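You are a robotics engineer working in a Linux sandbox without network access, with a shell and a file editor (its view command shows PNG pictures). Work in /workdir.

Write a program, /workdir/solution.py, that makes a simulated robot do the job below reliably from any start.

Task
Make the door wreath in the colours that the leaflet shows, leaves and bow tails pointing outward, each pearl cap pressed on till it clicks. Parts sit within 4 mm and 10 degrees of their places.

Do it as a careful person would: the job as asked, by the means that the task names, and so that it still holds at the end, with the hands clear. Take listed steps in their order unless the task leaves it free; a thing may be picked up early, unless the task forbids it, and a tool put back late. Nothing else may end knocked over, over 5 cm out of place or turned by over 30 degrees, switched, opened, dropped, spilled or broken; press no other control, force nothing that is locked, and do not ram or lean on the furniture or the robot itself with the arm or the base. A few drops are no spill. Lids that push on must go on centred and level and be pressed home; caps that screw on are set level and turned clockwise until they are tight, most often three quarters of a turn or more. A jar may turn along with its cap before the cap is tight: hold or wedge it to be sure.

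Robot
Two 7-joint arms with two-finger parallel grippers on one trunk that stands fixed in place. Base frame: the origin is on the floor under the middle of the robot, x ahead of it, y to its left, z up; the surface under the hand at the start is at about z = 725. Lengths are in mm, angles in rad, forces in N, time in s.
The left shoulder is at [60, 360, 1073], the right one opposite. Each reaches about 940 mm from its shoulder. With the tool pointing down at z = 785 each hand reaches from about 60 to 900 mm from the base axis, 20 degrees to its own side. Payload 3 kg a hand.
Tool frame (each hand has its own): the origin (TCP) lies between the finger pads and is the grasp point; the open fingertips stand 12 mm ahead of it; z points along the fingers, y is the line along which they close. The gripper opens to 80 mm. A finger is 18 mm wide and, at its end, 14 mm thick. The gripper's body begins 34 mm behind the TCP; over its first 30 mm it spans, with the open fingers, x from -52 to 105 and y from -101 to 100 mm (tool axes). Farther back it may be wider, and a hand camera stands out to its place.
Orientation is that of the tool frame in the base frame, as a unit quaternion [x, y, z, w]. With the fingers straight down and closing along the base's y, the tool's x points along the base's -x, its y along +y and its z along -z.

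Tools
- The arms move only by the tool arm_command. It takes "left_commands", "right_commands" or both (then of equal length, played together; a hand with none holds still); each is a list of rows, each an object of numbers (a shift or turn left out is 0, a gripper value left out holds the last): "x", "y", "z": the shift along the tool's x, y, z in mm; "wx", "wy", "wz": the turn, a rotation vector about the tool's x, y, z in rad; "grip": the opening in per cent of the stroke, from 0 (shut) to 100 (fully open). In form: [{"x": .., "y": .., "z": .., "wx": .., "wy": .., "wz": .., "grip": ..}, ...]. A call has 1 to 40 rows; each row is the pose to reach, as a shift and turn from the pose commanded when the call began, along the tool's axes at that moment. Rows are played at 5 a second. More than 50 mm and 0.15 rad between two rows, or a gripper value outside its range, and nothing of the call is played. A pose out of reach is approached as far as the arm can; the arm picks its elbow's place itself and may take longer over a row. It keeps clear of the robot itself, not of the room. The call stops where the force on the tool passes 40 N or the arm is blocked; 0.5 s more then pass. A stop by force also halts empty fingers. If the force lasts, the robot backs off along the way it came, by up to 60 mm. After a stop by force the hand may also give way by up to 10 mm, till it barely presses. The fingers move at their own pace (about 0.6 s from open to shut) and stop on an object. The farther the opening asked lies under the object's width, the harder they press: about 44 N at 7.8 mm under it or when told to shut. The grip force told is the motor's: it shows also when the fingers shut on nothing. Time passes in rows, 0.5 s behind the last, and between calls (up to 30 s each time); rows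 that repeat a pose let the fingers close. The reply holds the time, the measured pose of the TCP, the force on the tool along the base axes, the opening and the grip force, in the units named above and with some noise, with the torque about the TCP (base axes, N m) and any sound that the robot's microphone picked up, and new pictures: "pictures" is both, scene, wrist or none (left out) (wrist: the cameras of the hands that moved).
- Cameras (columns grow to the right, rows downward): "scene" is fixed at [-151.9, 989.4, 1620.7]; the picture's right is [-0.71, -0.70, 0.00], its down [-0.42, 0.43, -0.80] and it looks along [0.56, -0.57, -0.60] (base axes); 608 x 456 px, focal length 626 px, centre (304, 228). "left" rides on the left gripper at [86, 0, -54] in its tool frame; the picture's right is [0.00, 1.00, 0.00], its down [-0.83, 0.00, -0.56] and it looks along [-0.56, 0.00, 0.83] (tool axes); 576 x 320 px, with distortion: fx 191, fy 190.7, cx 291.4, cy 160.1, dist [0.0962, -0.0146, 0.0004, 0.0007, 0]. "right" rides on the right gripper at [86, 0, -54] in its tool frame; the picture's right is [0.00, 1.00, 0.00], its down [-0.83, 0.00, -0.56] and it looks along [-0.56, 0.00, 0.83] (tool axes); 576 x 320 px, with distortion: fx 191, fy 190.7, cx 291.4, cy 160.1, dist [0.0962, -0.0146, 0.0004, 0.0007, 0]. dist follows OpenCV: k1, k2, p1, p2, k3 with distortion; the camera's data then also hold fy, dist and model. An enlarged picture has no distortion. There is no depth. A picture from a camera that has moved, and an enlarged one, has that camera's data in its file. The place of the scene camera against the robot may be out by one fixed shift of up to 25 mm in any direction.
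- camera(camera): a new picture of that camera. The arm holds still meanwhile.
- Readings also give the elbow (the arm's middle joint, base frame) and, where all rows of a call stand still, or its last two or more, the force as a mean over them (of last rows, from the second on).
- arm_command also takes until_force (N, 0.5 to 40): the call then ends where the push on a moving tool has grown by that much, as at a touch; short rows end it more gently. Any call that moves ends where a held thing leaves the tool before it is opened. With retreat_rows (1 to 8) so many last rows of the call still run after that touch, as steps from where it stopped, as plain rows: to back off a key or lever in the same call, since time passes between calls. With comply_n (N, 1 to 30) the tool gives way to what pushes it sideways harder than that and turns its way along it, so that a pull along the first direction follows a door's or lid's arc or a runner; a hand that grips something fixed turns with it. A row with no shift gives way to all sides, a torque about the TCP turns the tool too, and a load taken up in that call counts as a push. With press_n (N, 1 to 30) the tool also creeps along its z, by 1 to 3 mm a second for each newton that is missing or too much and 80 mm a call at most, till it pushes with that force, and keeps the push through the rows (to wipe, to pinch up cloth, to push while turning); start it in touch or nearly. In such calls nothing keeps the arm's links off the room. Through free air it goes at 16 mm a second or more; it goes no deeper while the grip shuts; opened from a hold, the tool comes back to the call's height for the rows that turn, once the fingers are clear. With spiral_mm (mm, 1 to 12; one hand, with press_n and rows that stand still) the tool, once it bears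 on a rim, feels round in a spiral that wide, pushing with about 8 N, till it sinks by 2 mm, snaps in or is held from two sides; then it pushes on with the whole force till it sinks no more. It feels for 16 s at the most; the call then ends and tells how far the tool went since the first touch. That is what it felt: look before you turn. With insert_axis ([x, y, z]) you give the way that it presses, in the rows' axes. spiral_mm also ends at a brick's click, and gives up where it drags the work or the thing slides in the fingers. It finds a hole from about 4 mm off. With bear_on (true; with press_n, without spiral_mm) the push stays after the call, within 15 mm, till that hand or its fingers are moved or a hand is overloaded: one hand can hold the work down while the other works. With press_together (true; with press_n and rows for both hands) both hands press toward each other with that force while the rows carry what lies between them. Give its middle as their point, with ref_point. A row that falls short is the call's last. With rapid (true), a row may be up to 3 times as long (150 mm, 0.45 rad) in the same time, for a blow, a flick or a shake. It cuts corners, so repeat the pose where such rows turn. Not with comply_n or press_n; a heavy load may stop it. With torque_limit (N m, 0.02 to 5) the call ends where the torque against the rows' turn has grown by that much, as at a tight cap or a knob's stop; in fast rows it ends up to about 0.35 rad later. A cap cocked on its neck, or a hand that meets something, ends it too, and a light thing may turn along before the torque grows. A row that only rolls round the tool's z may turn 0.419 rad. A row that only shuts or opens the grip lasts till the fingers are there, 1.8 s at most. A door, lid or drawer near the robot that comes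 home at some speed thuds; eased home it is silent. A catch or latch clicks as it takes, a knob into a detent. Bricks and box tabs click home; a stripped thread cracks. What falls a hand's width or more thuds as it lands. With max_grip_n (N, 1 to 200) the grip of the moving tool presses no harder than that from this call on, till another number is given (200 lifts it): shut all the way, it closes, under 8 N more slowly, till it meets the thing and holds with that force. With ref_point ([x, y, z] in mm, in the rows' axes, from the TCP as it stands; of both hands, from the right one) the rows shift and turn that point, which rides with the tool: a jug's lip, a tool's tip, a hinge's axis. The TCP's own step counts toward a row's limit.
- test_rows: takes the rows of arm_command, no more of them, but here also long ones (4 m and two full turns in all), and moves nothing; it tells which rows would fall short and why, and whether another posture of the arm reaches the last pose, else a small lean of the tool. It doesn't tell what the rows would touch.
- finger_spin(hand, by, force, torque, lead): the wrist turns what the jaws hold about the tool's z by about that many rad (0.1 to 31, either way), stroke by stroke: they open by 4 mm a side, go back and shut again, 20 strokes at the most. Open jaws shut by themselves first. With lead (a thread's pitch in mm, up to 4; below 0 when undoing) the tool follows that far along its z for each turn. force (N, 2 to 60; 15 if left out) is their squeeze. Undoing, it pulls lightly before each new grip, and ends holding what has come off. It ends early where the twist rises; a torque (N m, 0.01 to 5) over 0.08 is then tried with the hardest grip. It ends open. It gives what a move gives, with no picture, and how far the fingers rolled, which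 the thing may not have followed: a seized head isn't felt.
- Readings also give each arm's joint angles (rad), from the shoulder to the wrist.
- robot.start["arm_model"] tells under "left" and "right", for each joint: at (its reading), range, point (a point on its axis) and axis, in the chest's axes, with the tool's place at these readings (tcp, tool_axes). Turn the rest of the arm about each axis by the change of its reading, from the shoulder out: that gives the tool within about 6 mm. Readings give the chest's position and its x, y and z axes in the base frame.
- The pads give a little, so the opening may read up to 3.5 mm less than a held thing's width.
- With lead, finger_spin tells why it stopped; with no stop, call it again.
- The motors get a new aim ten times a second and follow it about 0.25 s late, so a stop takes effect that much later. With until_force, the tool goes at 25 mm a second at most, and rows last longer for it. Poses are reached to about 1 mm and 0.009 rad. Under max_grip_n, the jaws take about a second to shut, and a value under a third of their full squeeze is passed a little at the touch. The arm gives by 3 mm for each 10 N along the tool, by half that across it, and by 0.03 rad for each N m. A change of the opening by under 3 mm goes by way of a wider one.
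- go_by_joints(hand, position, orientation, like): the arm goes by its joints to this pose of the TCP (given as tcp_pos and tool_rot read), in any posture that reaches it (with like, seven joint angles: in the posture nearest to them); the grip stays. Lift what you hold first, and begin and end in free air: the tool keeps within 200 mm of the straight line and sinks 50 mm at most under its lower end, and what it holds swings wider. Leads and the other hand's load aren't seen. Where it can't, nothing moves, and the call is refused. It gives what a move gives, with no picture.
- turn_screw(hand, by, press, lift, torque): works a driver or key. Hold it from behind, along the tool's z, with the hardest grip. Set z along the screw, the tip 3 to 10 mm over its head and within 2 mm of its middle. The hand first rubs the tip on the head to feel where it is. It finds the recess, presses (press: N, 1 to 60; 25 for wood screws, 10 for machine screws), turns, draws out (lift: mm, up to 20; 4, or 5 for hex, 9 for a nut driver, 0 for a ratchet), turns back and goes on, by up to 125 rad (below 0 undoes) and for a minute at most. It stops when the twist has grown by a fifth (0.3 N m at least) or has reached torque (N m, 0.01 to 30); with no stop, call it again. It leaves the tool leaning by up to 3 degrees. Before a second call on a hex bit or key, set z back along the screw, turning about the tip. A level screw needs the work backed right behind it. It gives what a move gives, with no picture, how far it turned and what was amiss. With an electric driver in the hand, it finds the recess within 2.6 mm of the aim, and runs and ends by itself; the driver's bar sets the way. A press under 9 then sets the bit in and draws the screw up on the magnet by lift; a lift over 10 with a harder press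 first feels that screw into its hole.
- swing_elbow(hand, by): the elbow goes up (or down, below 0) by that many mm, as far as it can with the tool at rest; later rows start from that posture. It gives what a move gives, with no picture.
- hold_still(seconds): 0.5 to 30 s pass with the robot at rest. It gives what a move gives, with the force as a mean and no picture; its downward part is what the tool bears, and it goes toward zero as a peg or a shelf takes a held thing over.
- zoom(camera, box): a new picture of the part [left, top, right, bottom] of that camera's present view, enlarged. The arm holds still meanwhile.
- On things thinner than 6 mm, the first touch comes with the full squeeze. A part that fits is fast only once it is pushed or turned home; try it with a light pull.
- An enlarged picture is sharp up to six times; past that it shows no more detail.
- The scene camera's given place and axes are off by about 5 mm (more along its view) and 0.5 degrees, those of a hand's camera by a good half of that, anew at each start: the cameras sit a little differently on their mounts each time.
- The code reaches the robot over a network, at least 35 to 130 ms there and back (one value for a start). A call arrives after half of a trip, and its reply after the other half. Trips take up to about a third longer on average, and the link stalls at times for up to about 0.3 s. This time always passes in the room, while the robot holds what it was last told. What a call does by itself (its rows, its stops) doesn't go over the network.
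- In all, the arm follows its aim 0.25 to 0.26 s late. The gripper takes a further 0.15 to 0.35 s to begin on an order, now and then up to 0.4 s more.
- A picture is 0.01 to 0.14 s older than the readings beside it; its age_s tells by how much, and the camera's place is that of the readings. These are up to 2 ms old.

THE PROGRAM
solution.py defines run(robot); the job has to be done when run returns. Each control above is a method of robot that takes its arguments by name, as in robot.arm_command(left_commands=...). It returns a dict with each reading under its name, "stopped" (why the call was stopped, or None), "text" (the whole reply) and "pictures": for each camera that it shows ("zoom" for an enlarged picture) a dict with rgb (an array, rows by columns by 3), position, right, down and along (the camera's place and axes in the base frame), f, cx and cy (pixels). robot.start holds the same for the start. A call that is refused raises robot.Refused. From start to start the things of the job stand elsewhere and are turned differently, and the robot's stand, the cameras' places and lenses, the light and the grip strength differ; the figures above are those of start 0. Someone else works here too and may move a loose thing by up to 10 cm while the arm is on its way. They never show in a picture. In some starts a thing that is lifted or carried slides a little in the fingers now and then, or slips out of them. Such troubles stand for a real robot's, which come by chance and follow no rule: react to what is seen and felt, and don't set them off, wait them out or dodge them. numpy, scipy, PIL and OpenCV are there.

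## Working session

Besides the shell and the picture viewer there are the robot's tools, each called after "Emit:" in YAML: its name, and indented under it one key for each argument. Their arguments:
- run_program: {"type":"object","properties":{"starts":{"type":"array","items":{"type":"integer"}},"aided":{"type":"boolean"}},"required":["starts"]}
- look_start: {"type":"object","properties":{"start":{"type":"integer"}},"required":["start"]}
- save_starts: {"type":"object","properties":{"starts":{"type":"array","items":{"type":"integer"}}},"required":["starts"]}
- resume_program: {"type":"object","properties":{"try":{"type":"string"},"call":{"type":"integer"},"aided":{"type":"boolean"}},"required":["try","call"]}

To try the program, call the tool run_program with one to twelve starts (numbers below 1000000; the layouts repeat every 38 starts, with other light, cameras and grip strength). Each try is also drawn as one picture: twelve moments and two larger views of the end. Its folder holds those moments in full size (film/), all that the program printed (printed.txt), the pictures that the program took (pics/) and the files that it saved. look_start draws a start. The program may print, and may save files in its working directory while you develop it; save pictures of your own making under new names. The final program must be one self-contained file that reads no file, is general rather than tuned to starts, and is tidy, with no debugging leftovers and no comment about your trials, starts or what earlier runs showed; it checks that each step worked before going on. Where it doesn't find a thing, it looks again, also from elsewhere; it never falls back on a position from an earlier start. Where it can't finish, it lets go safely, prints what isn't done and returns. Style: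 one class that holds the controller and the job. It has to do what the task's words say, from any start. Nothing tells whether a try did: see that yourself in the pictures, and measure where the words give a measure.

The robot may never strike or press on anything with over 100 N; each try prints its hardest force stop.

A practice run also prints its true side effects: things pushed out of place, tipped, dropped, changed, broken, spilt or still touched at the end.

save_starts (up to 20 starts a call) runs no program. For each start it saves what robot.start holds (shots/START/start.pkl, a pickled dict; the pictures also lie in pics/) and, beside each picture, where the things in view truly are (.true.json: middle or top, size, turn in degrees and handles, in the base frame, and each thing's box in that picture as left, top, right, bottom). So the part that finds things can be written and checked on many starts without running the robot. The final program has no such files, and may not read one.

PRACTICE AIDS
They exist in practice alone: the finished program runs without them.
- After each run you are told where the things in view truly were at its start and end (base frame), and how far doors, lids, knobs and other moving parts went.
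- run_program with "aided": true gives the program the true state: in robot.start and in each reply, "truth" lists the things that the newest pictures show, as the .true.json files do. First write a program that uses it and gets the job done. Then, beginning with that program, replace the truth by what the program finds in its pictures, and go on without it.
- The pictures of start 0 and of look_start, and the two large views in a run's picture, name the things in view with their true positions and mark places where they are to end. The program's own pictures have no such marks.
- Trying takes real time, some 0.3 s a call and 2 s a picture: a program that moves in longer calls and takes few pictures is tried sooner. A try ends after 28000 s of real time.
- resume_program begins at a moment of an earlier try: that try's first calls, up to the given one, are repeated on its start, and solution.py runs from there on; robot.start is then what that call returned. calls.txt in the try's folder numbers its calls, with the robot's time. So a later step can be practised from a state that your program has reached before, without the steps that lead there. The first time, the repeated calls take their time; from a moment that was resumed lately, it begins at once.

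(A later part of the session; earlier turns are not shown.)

View /workdir/dev/m1.png

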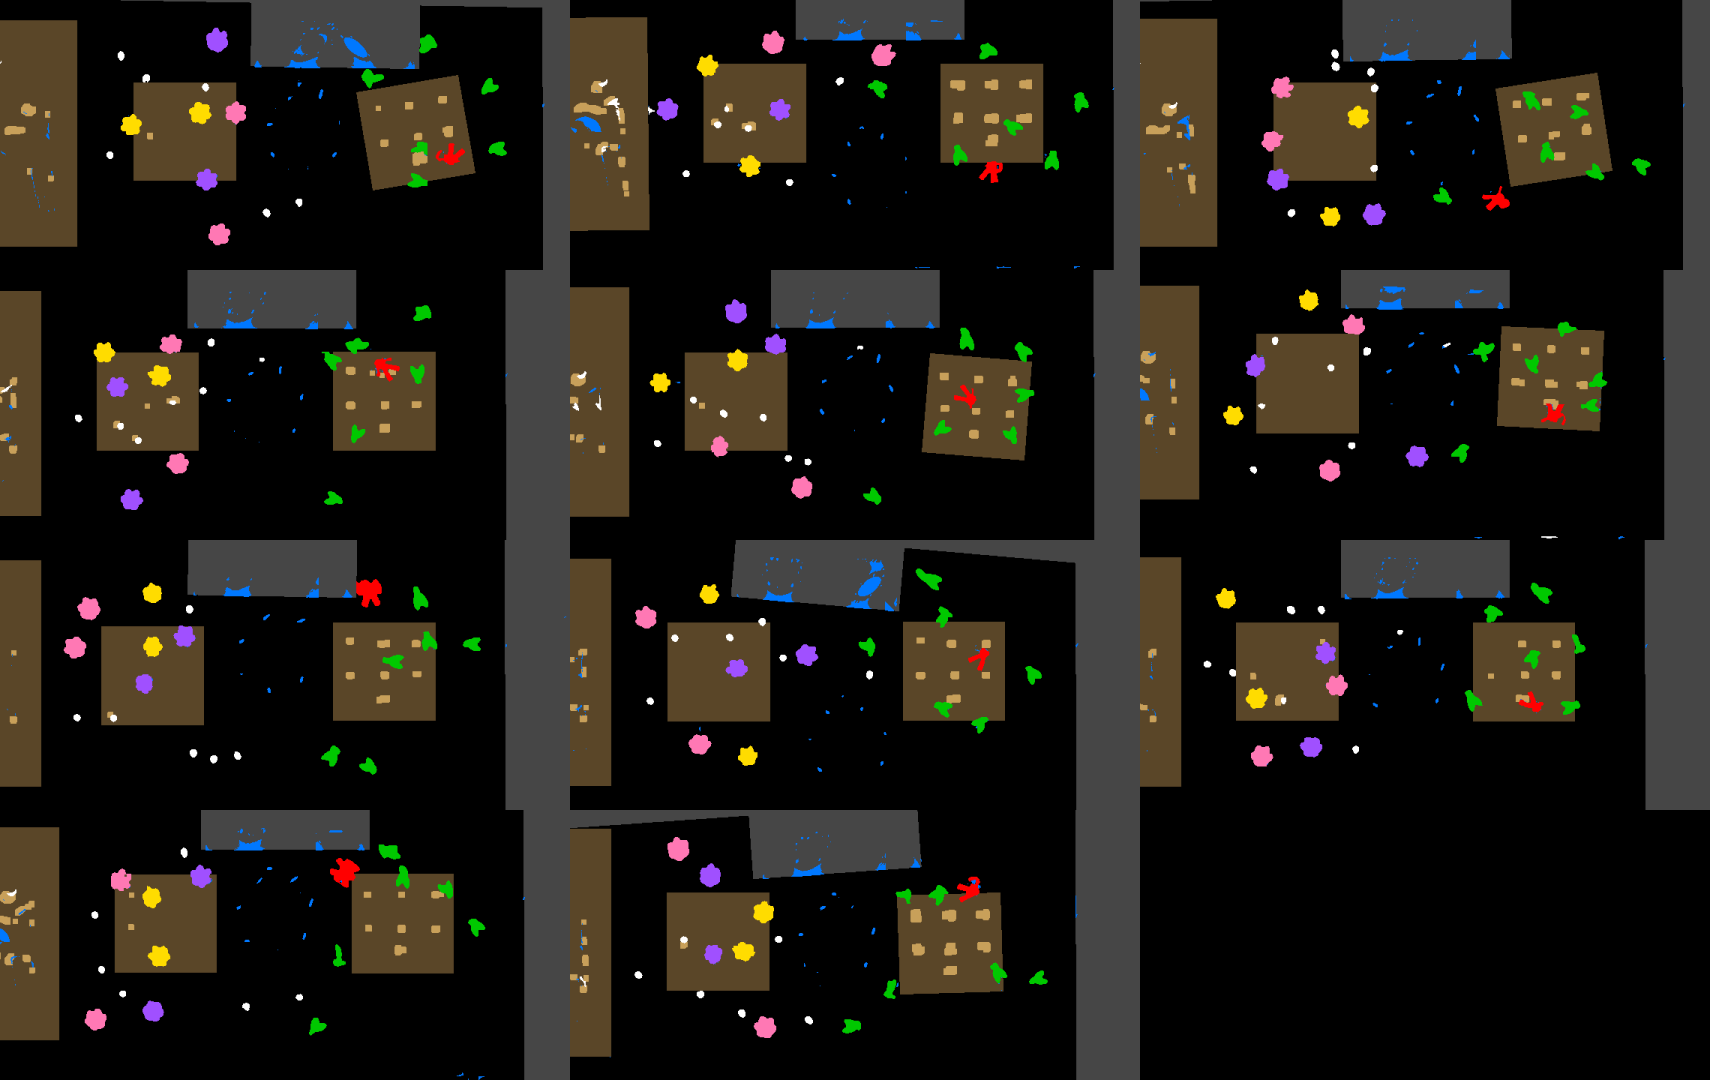

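```bash
cd /workdir; ls; ls dev dev/src runs; wc -l dev/src/*; cat dev/src/a_head.py
```

```text
dev
pics
runs
shots
solution.py
start0
dev:
col.py
collect.py
fit0.py
fitbow.py
fitleaf.py
fitpearl.py
he13.npy
he13left.npy
he13right.npy
kin0.py
lay.py
lib0.py
lib1.py
m1.png
m2.png
meas.py
meas2.py
mont.py
off.py
ringba.py
ringba2.py
ringba3.py
sol010.py
src
t1.py
t_map.py

dev/src:
a_head.py
b_motion.py
c_vision.py

runs:
003_start1
004_start3
005_start13
006_start13
007_start13
008_start13
009_start13
010_start1
010_start11
010_start19
010_start20
010_start23
010_start27
010_start30
010_start32
010_start34
010_start35
010_start5
010_start9
011_start1
011_start11
011_start19
011_start27
011_start30
011_start34
011_start35
011_start9
  186 dev/src/a_head.py
  220 dev/src/b_motion.py
  318 dev/src/c_vision.py
  724 total
"""Assembles the door wreath that the leaflet shows.

The hand cameras survey the table and are calibrated on the ring. Each part is then located by
fitting its outline in close-up pictures, gripped, measured again in the hand, set into its place
under a force limit and checked. A part that no hand can take straight to its place is first put
down the right way up where both hands reach it.

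Lengths are in mm, angles in degrees unless said otherwise, and poses are 4 x 4 matrices.
"""
from types import SimpleNamespace as Record

import cv2
import numpy as np
from scipy import ndimage
from scipy.spatial import ConvexHull
from scipy.spatial.transform import Rotation

HANDS = {"left": 1, "right": -1}
TABLE = 725.0
BOARD = 8.0
CELL = 2.0
MAP_X = np.arange(220.0, 1180.0, CELL)
MAP_Y = np.arange(-760.0, 960.0, CELL)


def shift(x=0.0, y=0.0, z=0.0):
    pose = np.eye(4)
    pose[:3, 3] = x, y, z
    return pose


def turn(axes, *degrees):
    pose = np.eye(4)
    pose[:3, :3] = Rotation.from_euler(axes, degrees, degrees=True).as_matrix()
    return pose


def twist(step):
    """The pose for a shift and a rotation vector (rad)."""
    pose = shift(*step[:3])
    pose[:3, :3] = Rotation.from_rotvec(step[3:]).as_matrix()
    return pose


def offset(start, end):
    """The shift and rotation vector (rad) from one pose to another, in the axes of the first."""
    step = np.linalg.inv(start) @ end
    return np.r_[step[:3, 3], Rotation.from_matrix(step[:3, :3]).as_rotvec()]


def place(pose, points):
    """Carries points by a pose or by a stack of poses."""
    return points @ np.swapaxes(pose[..., :3, :3], -1, -2) + pose[..., None, :3, 3]


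def tilt(pose):
    """The angle between a pose's z and the vertical."""
    return np.degrees(np.arccos(np.minimum(np.abs(pose[..., 2, 2]), 1.0)))


def grid(xs, ys, zs):
    return np.stack(np.meshgrid(xs, ys, zs), -1).reshape(-1, 3).astype(float)


def block(width, depth, bottom, top):
    return grid([-width / 2, width / 2], [-depth / 2, depth / 2], [bottom, top])


def rounded(points, radius):
    """The convex body that surrounds the points at a distance."""
    ways = grid([-1, 0, 1], [-1, 0, 1], [-1, 0, 1])
    ways = ways / np.maximum(np.linalg.norm(ways, axis=1, keepdims=True), 1.0)
    cloud = (points[:, None] + radius * ways).reshape(-1, 3)
    return cloud[ConvexHull(cloud).vertices]


def lathe(*profile, sides=20):
    angles = np.arange(sides) * 2 * np.pi / sides
    return np.array([(r * np.cos(a), r * np.sin(a), z) for r, z in profile for a in angles])


def blade(length, stations, widths, thickness, cup=0.0, bend=0.0):
    """A leaf or petal along y: a pad with round edges."""
    points = []
    for station, width in zip(stations, widths):
        inset = thickness / 2
        along = min(station * length, length - inset)
        sag = cup * width ** 2 / 64 + bend * station ** 2
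        points += [(side * max(width - inset, 0.1), along, sag) for side in (-1, 1)]
    return rounded(np.array(points), thickness / 2)


def tab(width, depth):
    return np.r_[block(width, depth, -9.6, 1), block(width - 2.6, depth - 2.6, -12, -11)]


def filled(pieces, step=2.0):
    """Points all over and inside some convex pieces."""
    points = list(pieces)
    for piece in pieces:
        cloud = grid(*[np.arange(low + 0.3, high, step) for low, high in zip(piece.min(0), piece.max(0))])
        faces = ConvexHull(piece).equations
        points.append(cloud[(cloud @ faces[:, :3].T + faces[:, 3]).max(1) < 0])
    return np.concatenate(points)


def shape(pieces, middle, rest=0.0):
    """A part: convex pieces with z up and y outward as it sits on the wreath, and its pose at rest."""
    return Record(pieces=pieces, points=filled(pieces), middle=np.array(middle, float), rest=turn("x", rest))


def leaf_shape():
    leaf = blade(38.1, (0, 0.15, 0.35, 0.55, 0.75, 0.9, 1), (2.7, 6.1, 8.4, 8.5, 6.9, 4.6, 2.2), 5.4)
    blades = [place(shift(2 * side, 5, 2.5) @ turn("ZX", -19.6 * side, 5.7), leaf) for side in (-1, 1)]
    return shape([rounded(block(8.2, 8.1, 3, 15.2), 3), tab(10.2, 6.2)] + blades, (0, 13, 5), rest=-22.6)


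def bow_shape():
    tail = [(-0.8, 7), (8.8, 7), (24.3, 39.9), (11.9, 46.1)]
    loop = [(9, 0.5), (22, 11.3), (25.6, 13.4), (28.7, 11.3), (30.1, 7.8), (30.9, 2.5)]
    pieces = [rounded(block(12.6, 10.7, 2.6, 15.0), 2.6), tab(14, 8)]
    for side in (-1, 1):
        pieces.append(np.array([(side * x, y, z) for x, y in tail for z in (0.9, 1.7)]))
        pieces.append(np.array([(side * x, k * y, z) for x, y in loop for k in (-1, 1) for z in (0.7, 13)]))
    return shape(pieces, (0, 6, 5))


def blossom_shape():
    petal = blade(21.6, (0, 0.25, 0.45, 0.62, 0.78, 0.92, 1), (2.9, 8, 9.7, 9, 7.3, 4.3, 2), 4.7, -2.4, -3.3)
    petals = [place(turn("z", 60 * k) @ shift(0, 10, 1.3) @ turn("x", 45.7), petal) for k in range(6)]
    return shape([lathe((11.4, 0), (11.4, 9.9))] + petals, (0, 0, 8))


def pearl_shape():
    profile = (7.5, 0), (8.5, 2), (9.3, 4.5), (9.3, 7), (8.9, 10), (8.1, 13), (6.8, 15), (4.9, 16.6), (2, 18)
    return shape([lathe(*profile, sides=24)], (0, 0, 8))


def gripper_points(opening):
    """Points on the gripper in the tool frame, and how far each has to stay over things."""
    half = opening / 2
    tips = np.r_[grid(np.linspace(-9, 9, 5), half + np.linspace(0, 14.5, 4), [11.6]),
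                 grid([-9, 9], half + np.linspace(0, 16, 4), [6, 0, -8]),
                 grid([-10.5, 0, 10.5], [half + 19, half + 27], [-22])]
    tips = np.r_[tips, tips * [1, -1, 1]]
    body = np.r_[grid([-21, 0, 21], np.linspace(-100, 100, 17), [-34]),
                 grid([-23, 23], np.linspace(-100, 100, 11), [-60, -95]),
                 grid([-30, -41, -52], [-20, -7, 7, 20], [-41]), grid([-52], [-20, 0, 20], [-60, -80]),
                 [(x, y, z) for x, z in ((90, -46), (100, -57), (110, -69), (72, -58), (92, -84), (50, -78))
                  for y in (-14, 0, 14)],
                 lathe((48, -107), (55, -170), sides=10), grid([-20, 20], [-90], [-107, -135])]
    return np.r_[tips, body], np.r_[np.full(len(tips), 1.0), np.full(len(body), 6.0)]


def finger_pieces(opening):
    half = opening / 2
    pad = grid([-9.5, 9.5], [half - 0.5, half + 16.5], [-7, 12])
    stem = np.r_[grid([-9.5, 9.5], [half + 2, half + 17], [-7]), grid([-11, 11], [half + 4, half + 28], [-23, -34])]
    return [pad, stem, pad * [1, -1, 1], stem * [1, -1, 1], block(44, 200, -45, -34)]


def fitting(step):
    """The pose on the ring of a socket or peg, counted from the bow's socket, with y outward."""
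    return turn("z", step * 360 / 14) @ shift(0, 100, 0)


def ring_bodies():
    """The sockets and pegs as (convex piece, colour), with the ring's origin on the table."""
    bodies = [(place(fitting(0), block(21, 15, 14, 25.5)), "red")]
    bodies += [(place(fitting(step), block(16.3, 12.5, 14, 25.3)), "green") for step in SOCKETS]
    for step in PEGS:
        bodies.append((place(fitting(step), lathe((4.1, 14), (4.1, 24.5), (3.6, 25), sides=12)), "white"))
        bodies.append((place(fitting(step), lathe((3, 24), (3, 30.7), (2.2, 31.5), sides=12)), "white"))
    return bodies


SOCKETS = (1, -1, 3, -3, 5, -5)
PEGS = (2, -2, 4, -4, 6, -6)
SEAT_HEIGHTS = {"leaf": 25.4, "bow": 25.8, "blossom": 13.8, "pearl": 24.9}
HUES = {"green": (95, 175, 0.28), "purple": (243, 305, 0.2), "pink": (315, 347.5, 0.26), "red": (348, 364, 0.36),
        "yellow": (32, 60, 0.72), "wood": (18, 50, 0.28)}
LEAFLET = Record(width=430.0, length=310.0, lean=30.0)
SHAPES = {"leaf": leaf_shape(), "bow": bow_shape(), "blossom": blossom_shape(), "pearl": pearl_shape()}
KINDS = {"green": "leaf", "red": "bow", "white": "pearl", "pink": "blossom", "yellow": "blossom", "purple": "blossom"}
DOWN = turn("y", 180)
MOUNT = shift(86.3, 0, -54.4) @ turn("YZ", -34.22, 90)
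```

```bash
cd /workdir; cat dev/src/b_motion.py
```

```text
    # ---- moving the arms ----

    def call(self, name, **arguments):
        """Calls a control and keeps its readings and the sounds that it reports."""
        reply = getattr(self.robot, name)(**arguments)
        self.readings.update(reply)
        self.sounds += [line for line in reply["text"].splitlines() if line.startswith("heard")]
        return reply

    def tool(self, hand):
        pose = shift(*self.readings[hand + "_tcp_pos"])
        pose[:3, :3] = Rotation.from_quat(self.readings[hand + "_tool_rot"]).as_matrix()
        return pose

    def joints(self, hand):
        return np.array(self.readings[hand + "_joint angles"], float)

    def opening(self, hand):
        return self.readings[hand + "_grip_width"]

    def shoulder(self, hand):
        return np.add(self.robot.start["chest position"], self.robot.start["arm_model"][hand]["point"][0])

    def arm_frames(self, hand, joints):
        """The tool poses, joint axes and joint points for a stack of joint angles."""
        model = self.robot.start["arm_model"][hand]
        rotation = np.tile(np.eye(3), (len(joints), 1, 1))
        origin = np.tile(np.array(self.robot.start["chest position"], float), (len(joints), 1))
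        axes, points = [], []
        for axis, point, angle in zip(model["axis"], model["point"], (joints - model["at"]).T):
            axis = axis / np.linalg.norm(axis)
            cross, angle = np.cross(np.eye(3), axis), angle[:, None, None]
            axes.append(rotation @ axis)
            points.append(rotation @ point + origin)
            rotation = rotation @ (np.eye(3) + np.sin(angle) * cross + (1 - np.cos(angle)) * (cross @ cross))
            origin = points[-1] - rotation @ point
        poses = np.tile(np.eye(4), (len(joints), 1, 1))
        poses[:, :3, :3] = rotation @ np.transpose(model["tool_axes"])
        poses[:, :3, 3] = rotation @ model["tcp"] + origin
        return poses, np.stack(axes, 1), np.stack(points, 1)

    def solve_arm(self, hand, poses, seed=None):
        """Joint angles for a stack of tool poses, and the strain of each posture (infinite if out of reach)."""
        low, high = np.transpose(self.robot.start["arm_model"][hand]["range"]) + [[0.08], [-0.08]]
        low[3] = 0.52
        if seed is None:
            wrist = poses[:, :3, 3] - 207 * poses[:, :3, 2] - self.shoulder(hand)
            heading = np.arctan2(wrist[:, 1], wrist[:, 0])
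            azimuth = np.arctan2(-poses[:, 0, 1] - poses[:, 1, 0], poses[:, 1, 1] - poses[:, 0, 0])
            middle = (low[6] + high[6]) / 2
            joints = np.tile([0, 0.4, 0, 2, 0, 0.9, 0], (len(poses), 1))
            joints[:, 0] = -HANDS[hand] * heading
            joints[:, 6] = (HANDS[hand] * (azimuth - heading) - middle + np.pi) % (2 * np.pi) - np.pi + middle
        else:
            joints = np.broadcast_to(seed, (len(poses), 7))
        for iteration in range(36):
            joints = np.clip(joints, low, high)
            reached, axes, points = self.arm_frames(hand, joints)
            spin = Rotation.from_matrix(poses[:, :3, :3] @ reached[:, :3, :3].transpose(0, 2, 1)).as_rotvec()
            error = np.c_[(poses - reached)[:, :3, 3] / 300, spin]
            miss = np.linalg.norm(error, axis=1)
            if miss.max() < 1e-4 and (seed is not None or iteration > 12):
                break
            jacobian = np.concatenate([np.cross(axes, reached[:, None, :3, 3] - points) / 300, axes], 2)
            damping = (0.2 * miss ** 2 + 1e-4)[:, None, None] * np.eye(6)
            inverse = jacobian @ np.linalg.inv(jacobian.transpose(0, 2, 1) @ jacobian + damping)
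            relief = np.maximum(low + 0.4 - joints, 0) - np.maximum(joints - high + 0.4, 0)
            relief[:, 2:4] = joints[:, 2:4] * [-0.3, 0]
            relief *= iteration < 20 and seed is None
            error -= np.einsum("nji,nj->ni", jacobian, relief)
            step = np.einsum("nij,nj->ni", inverse, error) + relief
            joints = joints + step / np.maximum(1, np.abs(step).max(1, keepdims=True) / 0.4)
        room = np.minimum(joints - low, high - joints)
        strain = 4 * (np.maximum(0.45 - room, 0) ** 2).sum(1) + 0.2 * joints[:, 2] ** 2 + 0.05 * joints[:, 4] ** 2
        return joints, np.where(miss < 1e-3, strain, np.inf)

    @staticmethod
    def cells(points):
        """The index of points in the maps of the table."""
        rows = np.clip(np.rint((points[..., 0] - MAP_X[0]) / CELL), 0, len(MAP_X) - 1)
        columns = np.clip(np.rint((points[..., 1] - MAP_Y[0]) / CELL), 0, len(MAP_Y) - 1)
        return rows.astype(int), columns.astype(int)

    def clearance(self, poses, opening, heights, load=None):
        """How far the gripper and what it holds stay over a height map, for a stack of tool poses."""
        points, margins = gripper_points(opening)
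        if load is not None:
            points, margins = np.r_[points, load], np.r_[margins, np.ones(len(load))]
        points = place(poses, points)
        return (points[..., 2] - heights[self.cells(points)] - margins).min(-1)

    def leg_is_clear(self, hand, start, end):
        """Whether a joint move keeps the gripper, its load and the forearm off everything."""
        steps = np.linspace(0, 1, int(np.abs(end - start).max() / 0.025) + 8)[:, None]
        poses, _, points = self.arm_frames(hand, start + steps * (end - start))
        room = self.clearance(poses, self.opening(hand), self.heights, self.loads[hand])
        needed = np.full(len(poses), 15.0)
        for index in (0, -1):
            away = np.linalg.norm(poses[:, :3, 3] - poses[index, :3, 3], axis=1)
            needed = np.minimum(needed, room[index] - 1 + 0.15 * away)
        links = np.stack([points[:, 3], (points[:, 3] + points[:, 4]) / 2, points[:, 4], points[:, 6]], 1)
        links = links[:, :, None] + lathe((0, -70), (50, -50), (70, 0), sides=6)
        return (room >= needed).all() and (links[..., 2] > self.heights[self.cells(links)]).all()

    def swing(self, hand, pose, joints=None):
        """One joint move; without joint angles, a short one in the present posture."""
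        joints = self.solve_arm(hand, pose[None], self.joints(hand))[0][0] if joints is None else joints
        reply = self.call("go_by_joints", hand=hand, position=pose[:3, 3].tolist(), like=joints.tolist(),
                          orientation=Rotation.from_matrix(pose[:3, :3]).as_quat().tolist())
        self.aims[hand] = self.tool(hand) if reply["stopped"] else pose
        if reply["stopped"]:
            raise RuntimeError(f"the {hand} arm was stopped: {reply['stopped']}")

    def travel(self, hand, pose, joints=None):
        """Takes the tool to a pose by the simplest way that is clear, the other arm being out of the way."""
        for other in HANDS:
            if other != hand and not self.parked[other]:
                self.park(other)
        self.parked[hand] = False
        self.follow_route(hand, pose, joints)

    def park(self, hand):
        self.follow_route(hand, shift(330, 70 + 410 * HANDS[hand], 1020) @ DOWN)
        self.parked[hand] = True

    def follow_route(self, hand, pose, joints=None):
        start = self.joints(hand)
        end = self.solve_arm(hand, pose[None])[0][0] if joints is None else joints
        above = []
        for posture, low in ((start, self.tool(hand)), (end, pose)):
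            inward = self.shoulder(hand) - low[:3, 3]
            raised = shift(*(20 * inward[:2] / np.linalg.norm(inward[:2])), 70) @ low
            above.append(self.solve_arm(hand, raised[None], posture)[0][0])
        middle = np.r_[(start[0] + end[0]) / 2, 0, 0, 2.3, 0, 0.85, (start[6] + end[6]) / 2]
        for stations in ([], above[:1], above[1:], above, [middle], [above[0], middle, above[1]]):
            postures = [self.joints(hand)] + stations + [end]
            if not all(self.leg_is_clear(hand, a, b) for a, b in zip(postures, postures[1:])):
                continue
            try:
                for posture in stations:
                    self.swing(hand, self.arm_frames(hand, posture[None])[0][0], posture)
                return self.swing(hand, pose, end)
            except self.robot.Refused:
                continue
        raise RuntimeError(f"no clear way for the {hand} arm")

    def slide(self, hand, pose, step=5.0, **options):
        """Moves the tool along a short straight line; tells whether the move was stopped."""
        way = offset(self.aims[hand], pose)
        count = int(np.clip(np.ceil(np.linalg.norm(way[:3]) / step), 1, 38))
        rows = [dict(zip(("x", "y", "z", "wx", "wy", "wz"), (way * min(k / count, 1)).tolist()))
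                for k in range(1, count + 3)]
        stopped = self.call("arm_command", **{hand + "_commands": rows}, **options)["stopped"]
        self.aims[hand] = self.tool(hand) if stopped else pose
        return bool(stopped)

    def set_opening(self, hand, opening, **options):
        rows = [{"grip": float(np.clip(opening / 0.8, 0, 100))}] * 3
        self.call("arm_command", **{hand + "_commands": rows}, **options)

    # ---- pictures ----

    def camera_pose(self, view):
        return view.mount @ twist(self.mount_errors[view.hand])

    def project(self, view, points):
        """Pixels and camera coordinates of points."""
        seen = place(np.linalg.inv(self.camera_pose(view)), points)
        flat = seen[..., :2] / np.maximum(seen[..., 2:], 1.0)
        if view.lens is not None:
            squared = np.minimum((flat ** 2).sum(-1, keepdims=True), 4.0)
            flat = flat * (1 + view.lens[0] * squared + view.lens[1] * squared ** 2)
        return flat * view.focus + view.centre, seen

    def make_view(self, hand, picture):
        tool = self.tool(hand)
        mount = tool @ MOUNT
        mount[:3, :3] = Rotation.from_matrix(np.transpose([picture[k] for k in ("right", "down", "along")])).as_matrix()
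        mount[:3, 3] = tool[:3, 3] + mount[:3, :3] @ MOUNT[:3, :3].T @ MOUNT[:3, 3]
        view = Record(hand=hand, rgb=np.asarray(picture["rgb"])[..., :3], mount=mount, tool=tool, scores={},
                      opening=self.opening(hand), lens=picture.get("dist"),
                      focus=np.array([picture["f"], picture.get("fy", picture["f"])]),
                      centre=np.array([picture["cx"], picture["cy"]]) - 0.5)
        view.hidden = self.cover(view)
        return view

    def settle(self):
        self.call("hold_still", seconds=0.5)

    def wide_view(self, hand):
        return self.make_view(hand, self.call("camera", camera=hand)["pictures"][hand])

    def close_view(self, hand, point, radius):
        """An enlarged picture of what lies within a radius of a point."""
        wide = self.make_view(hand, self.robot.start["pictures"][hand])
        wide.mount = self.tool(hand) @ MOUNT
        size = np.array(wide.rgb.shape[1::-1], float)
        centre, seen = self.project(wide, point[None])
        stretch = np.linalg.norm(seen) / seen[0, 2] ** 2
        half = size / 2 * np.clip(radius * wide.focus[0] * stretch / (size[1] / 2), 1 / 6, 1)
        centre = np.clip(centre[0], half, size - half)
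        reply = self.call("zoom", camera=hand, box=np.r_[centre - half, centre + half].tolist())
        return self.make_view(hand, reply["pictures"]["zoom"])

    def viewpoints(self, hand, point, distances):
        """Reachable, clear tool poses from which the camera sees a point past the fingers."""
        outward = point - self.shoulder(hand)
        heading = np.degrees(np.arctan2(outward[1], outward[0]))
        eye = MOUNT[:3, 3]
        poses = np.array([shift(*point) @ turn("ZYZ", heading, -lean, roll) @ DOWN
                          @ shift(*(distance * np.array([np.sin(angle), 0, -np.cos(angle)]) - eye))
                          for lean in (0, 15, 30) for roll in range(0, 360, 30)
                          for angle in np.radians([8, 24, 40]) for distance in distances])
        poses = poses[self.clearance(poses, 80, self.heights) > 20]
        poses = poses[np.linalg.norm(poses[:, :3, 3] - self.shoulder(hand), axis=1) < 930]
        joints, strain = self.solve_arm(hand, poses) if len(poses) else (np.zeros((0, 7)), np.zeros(0))
        rays = point - place(poses, eye[None])[:, 0]
        good = strain < 0.6
        return Record(poses=poses[good], joints=joints[good], strain=strain[good],
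                      rays=rays[good] / np.linalg.norm(rays[good], axis=1, keepdims=True))
```

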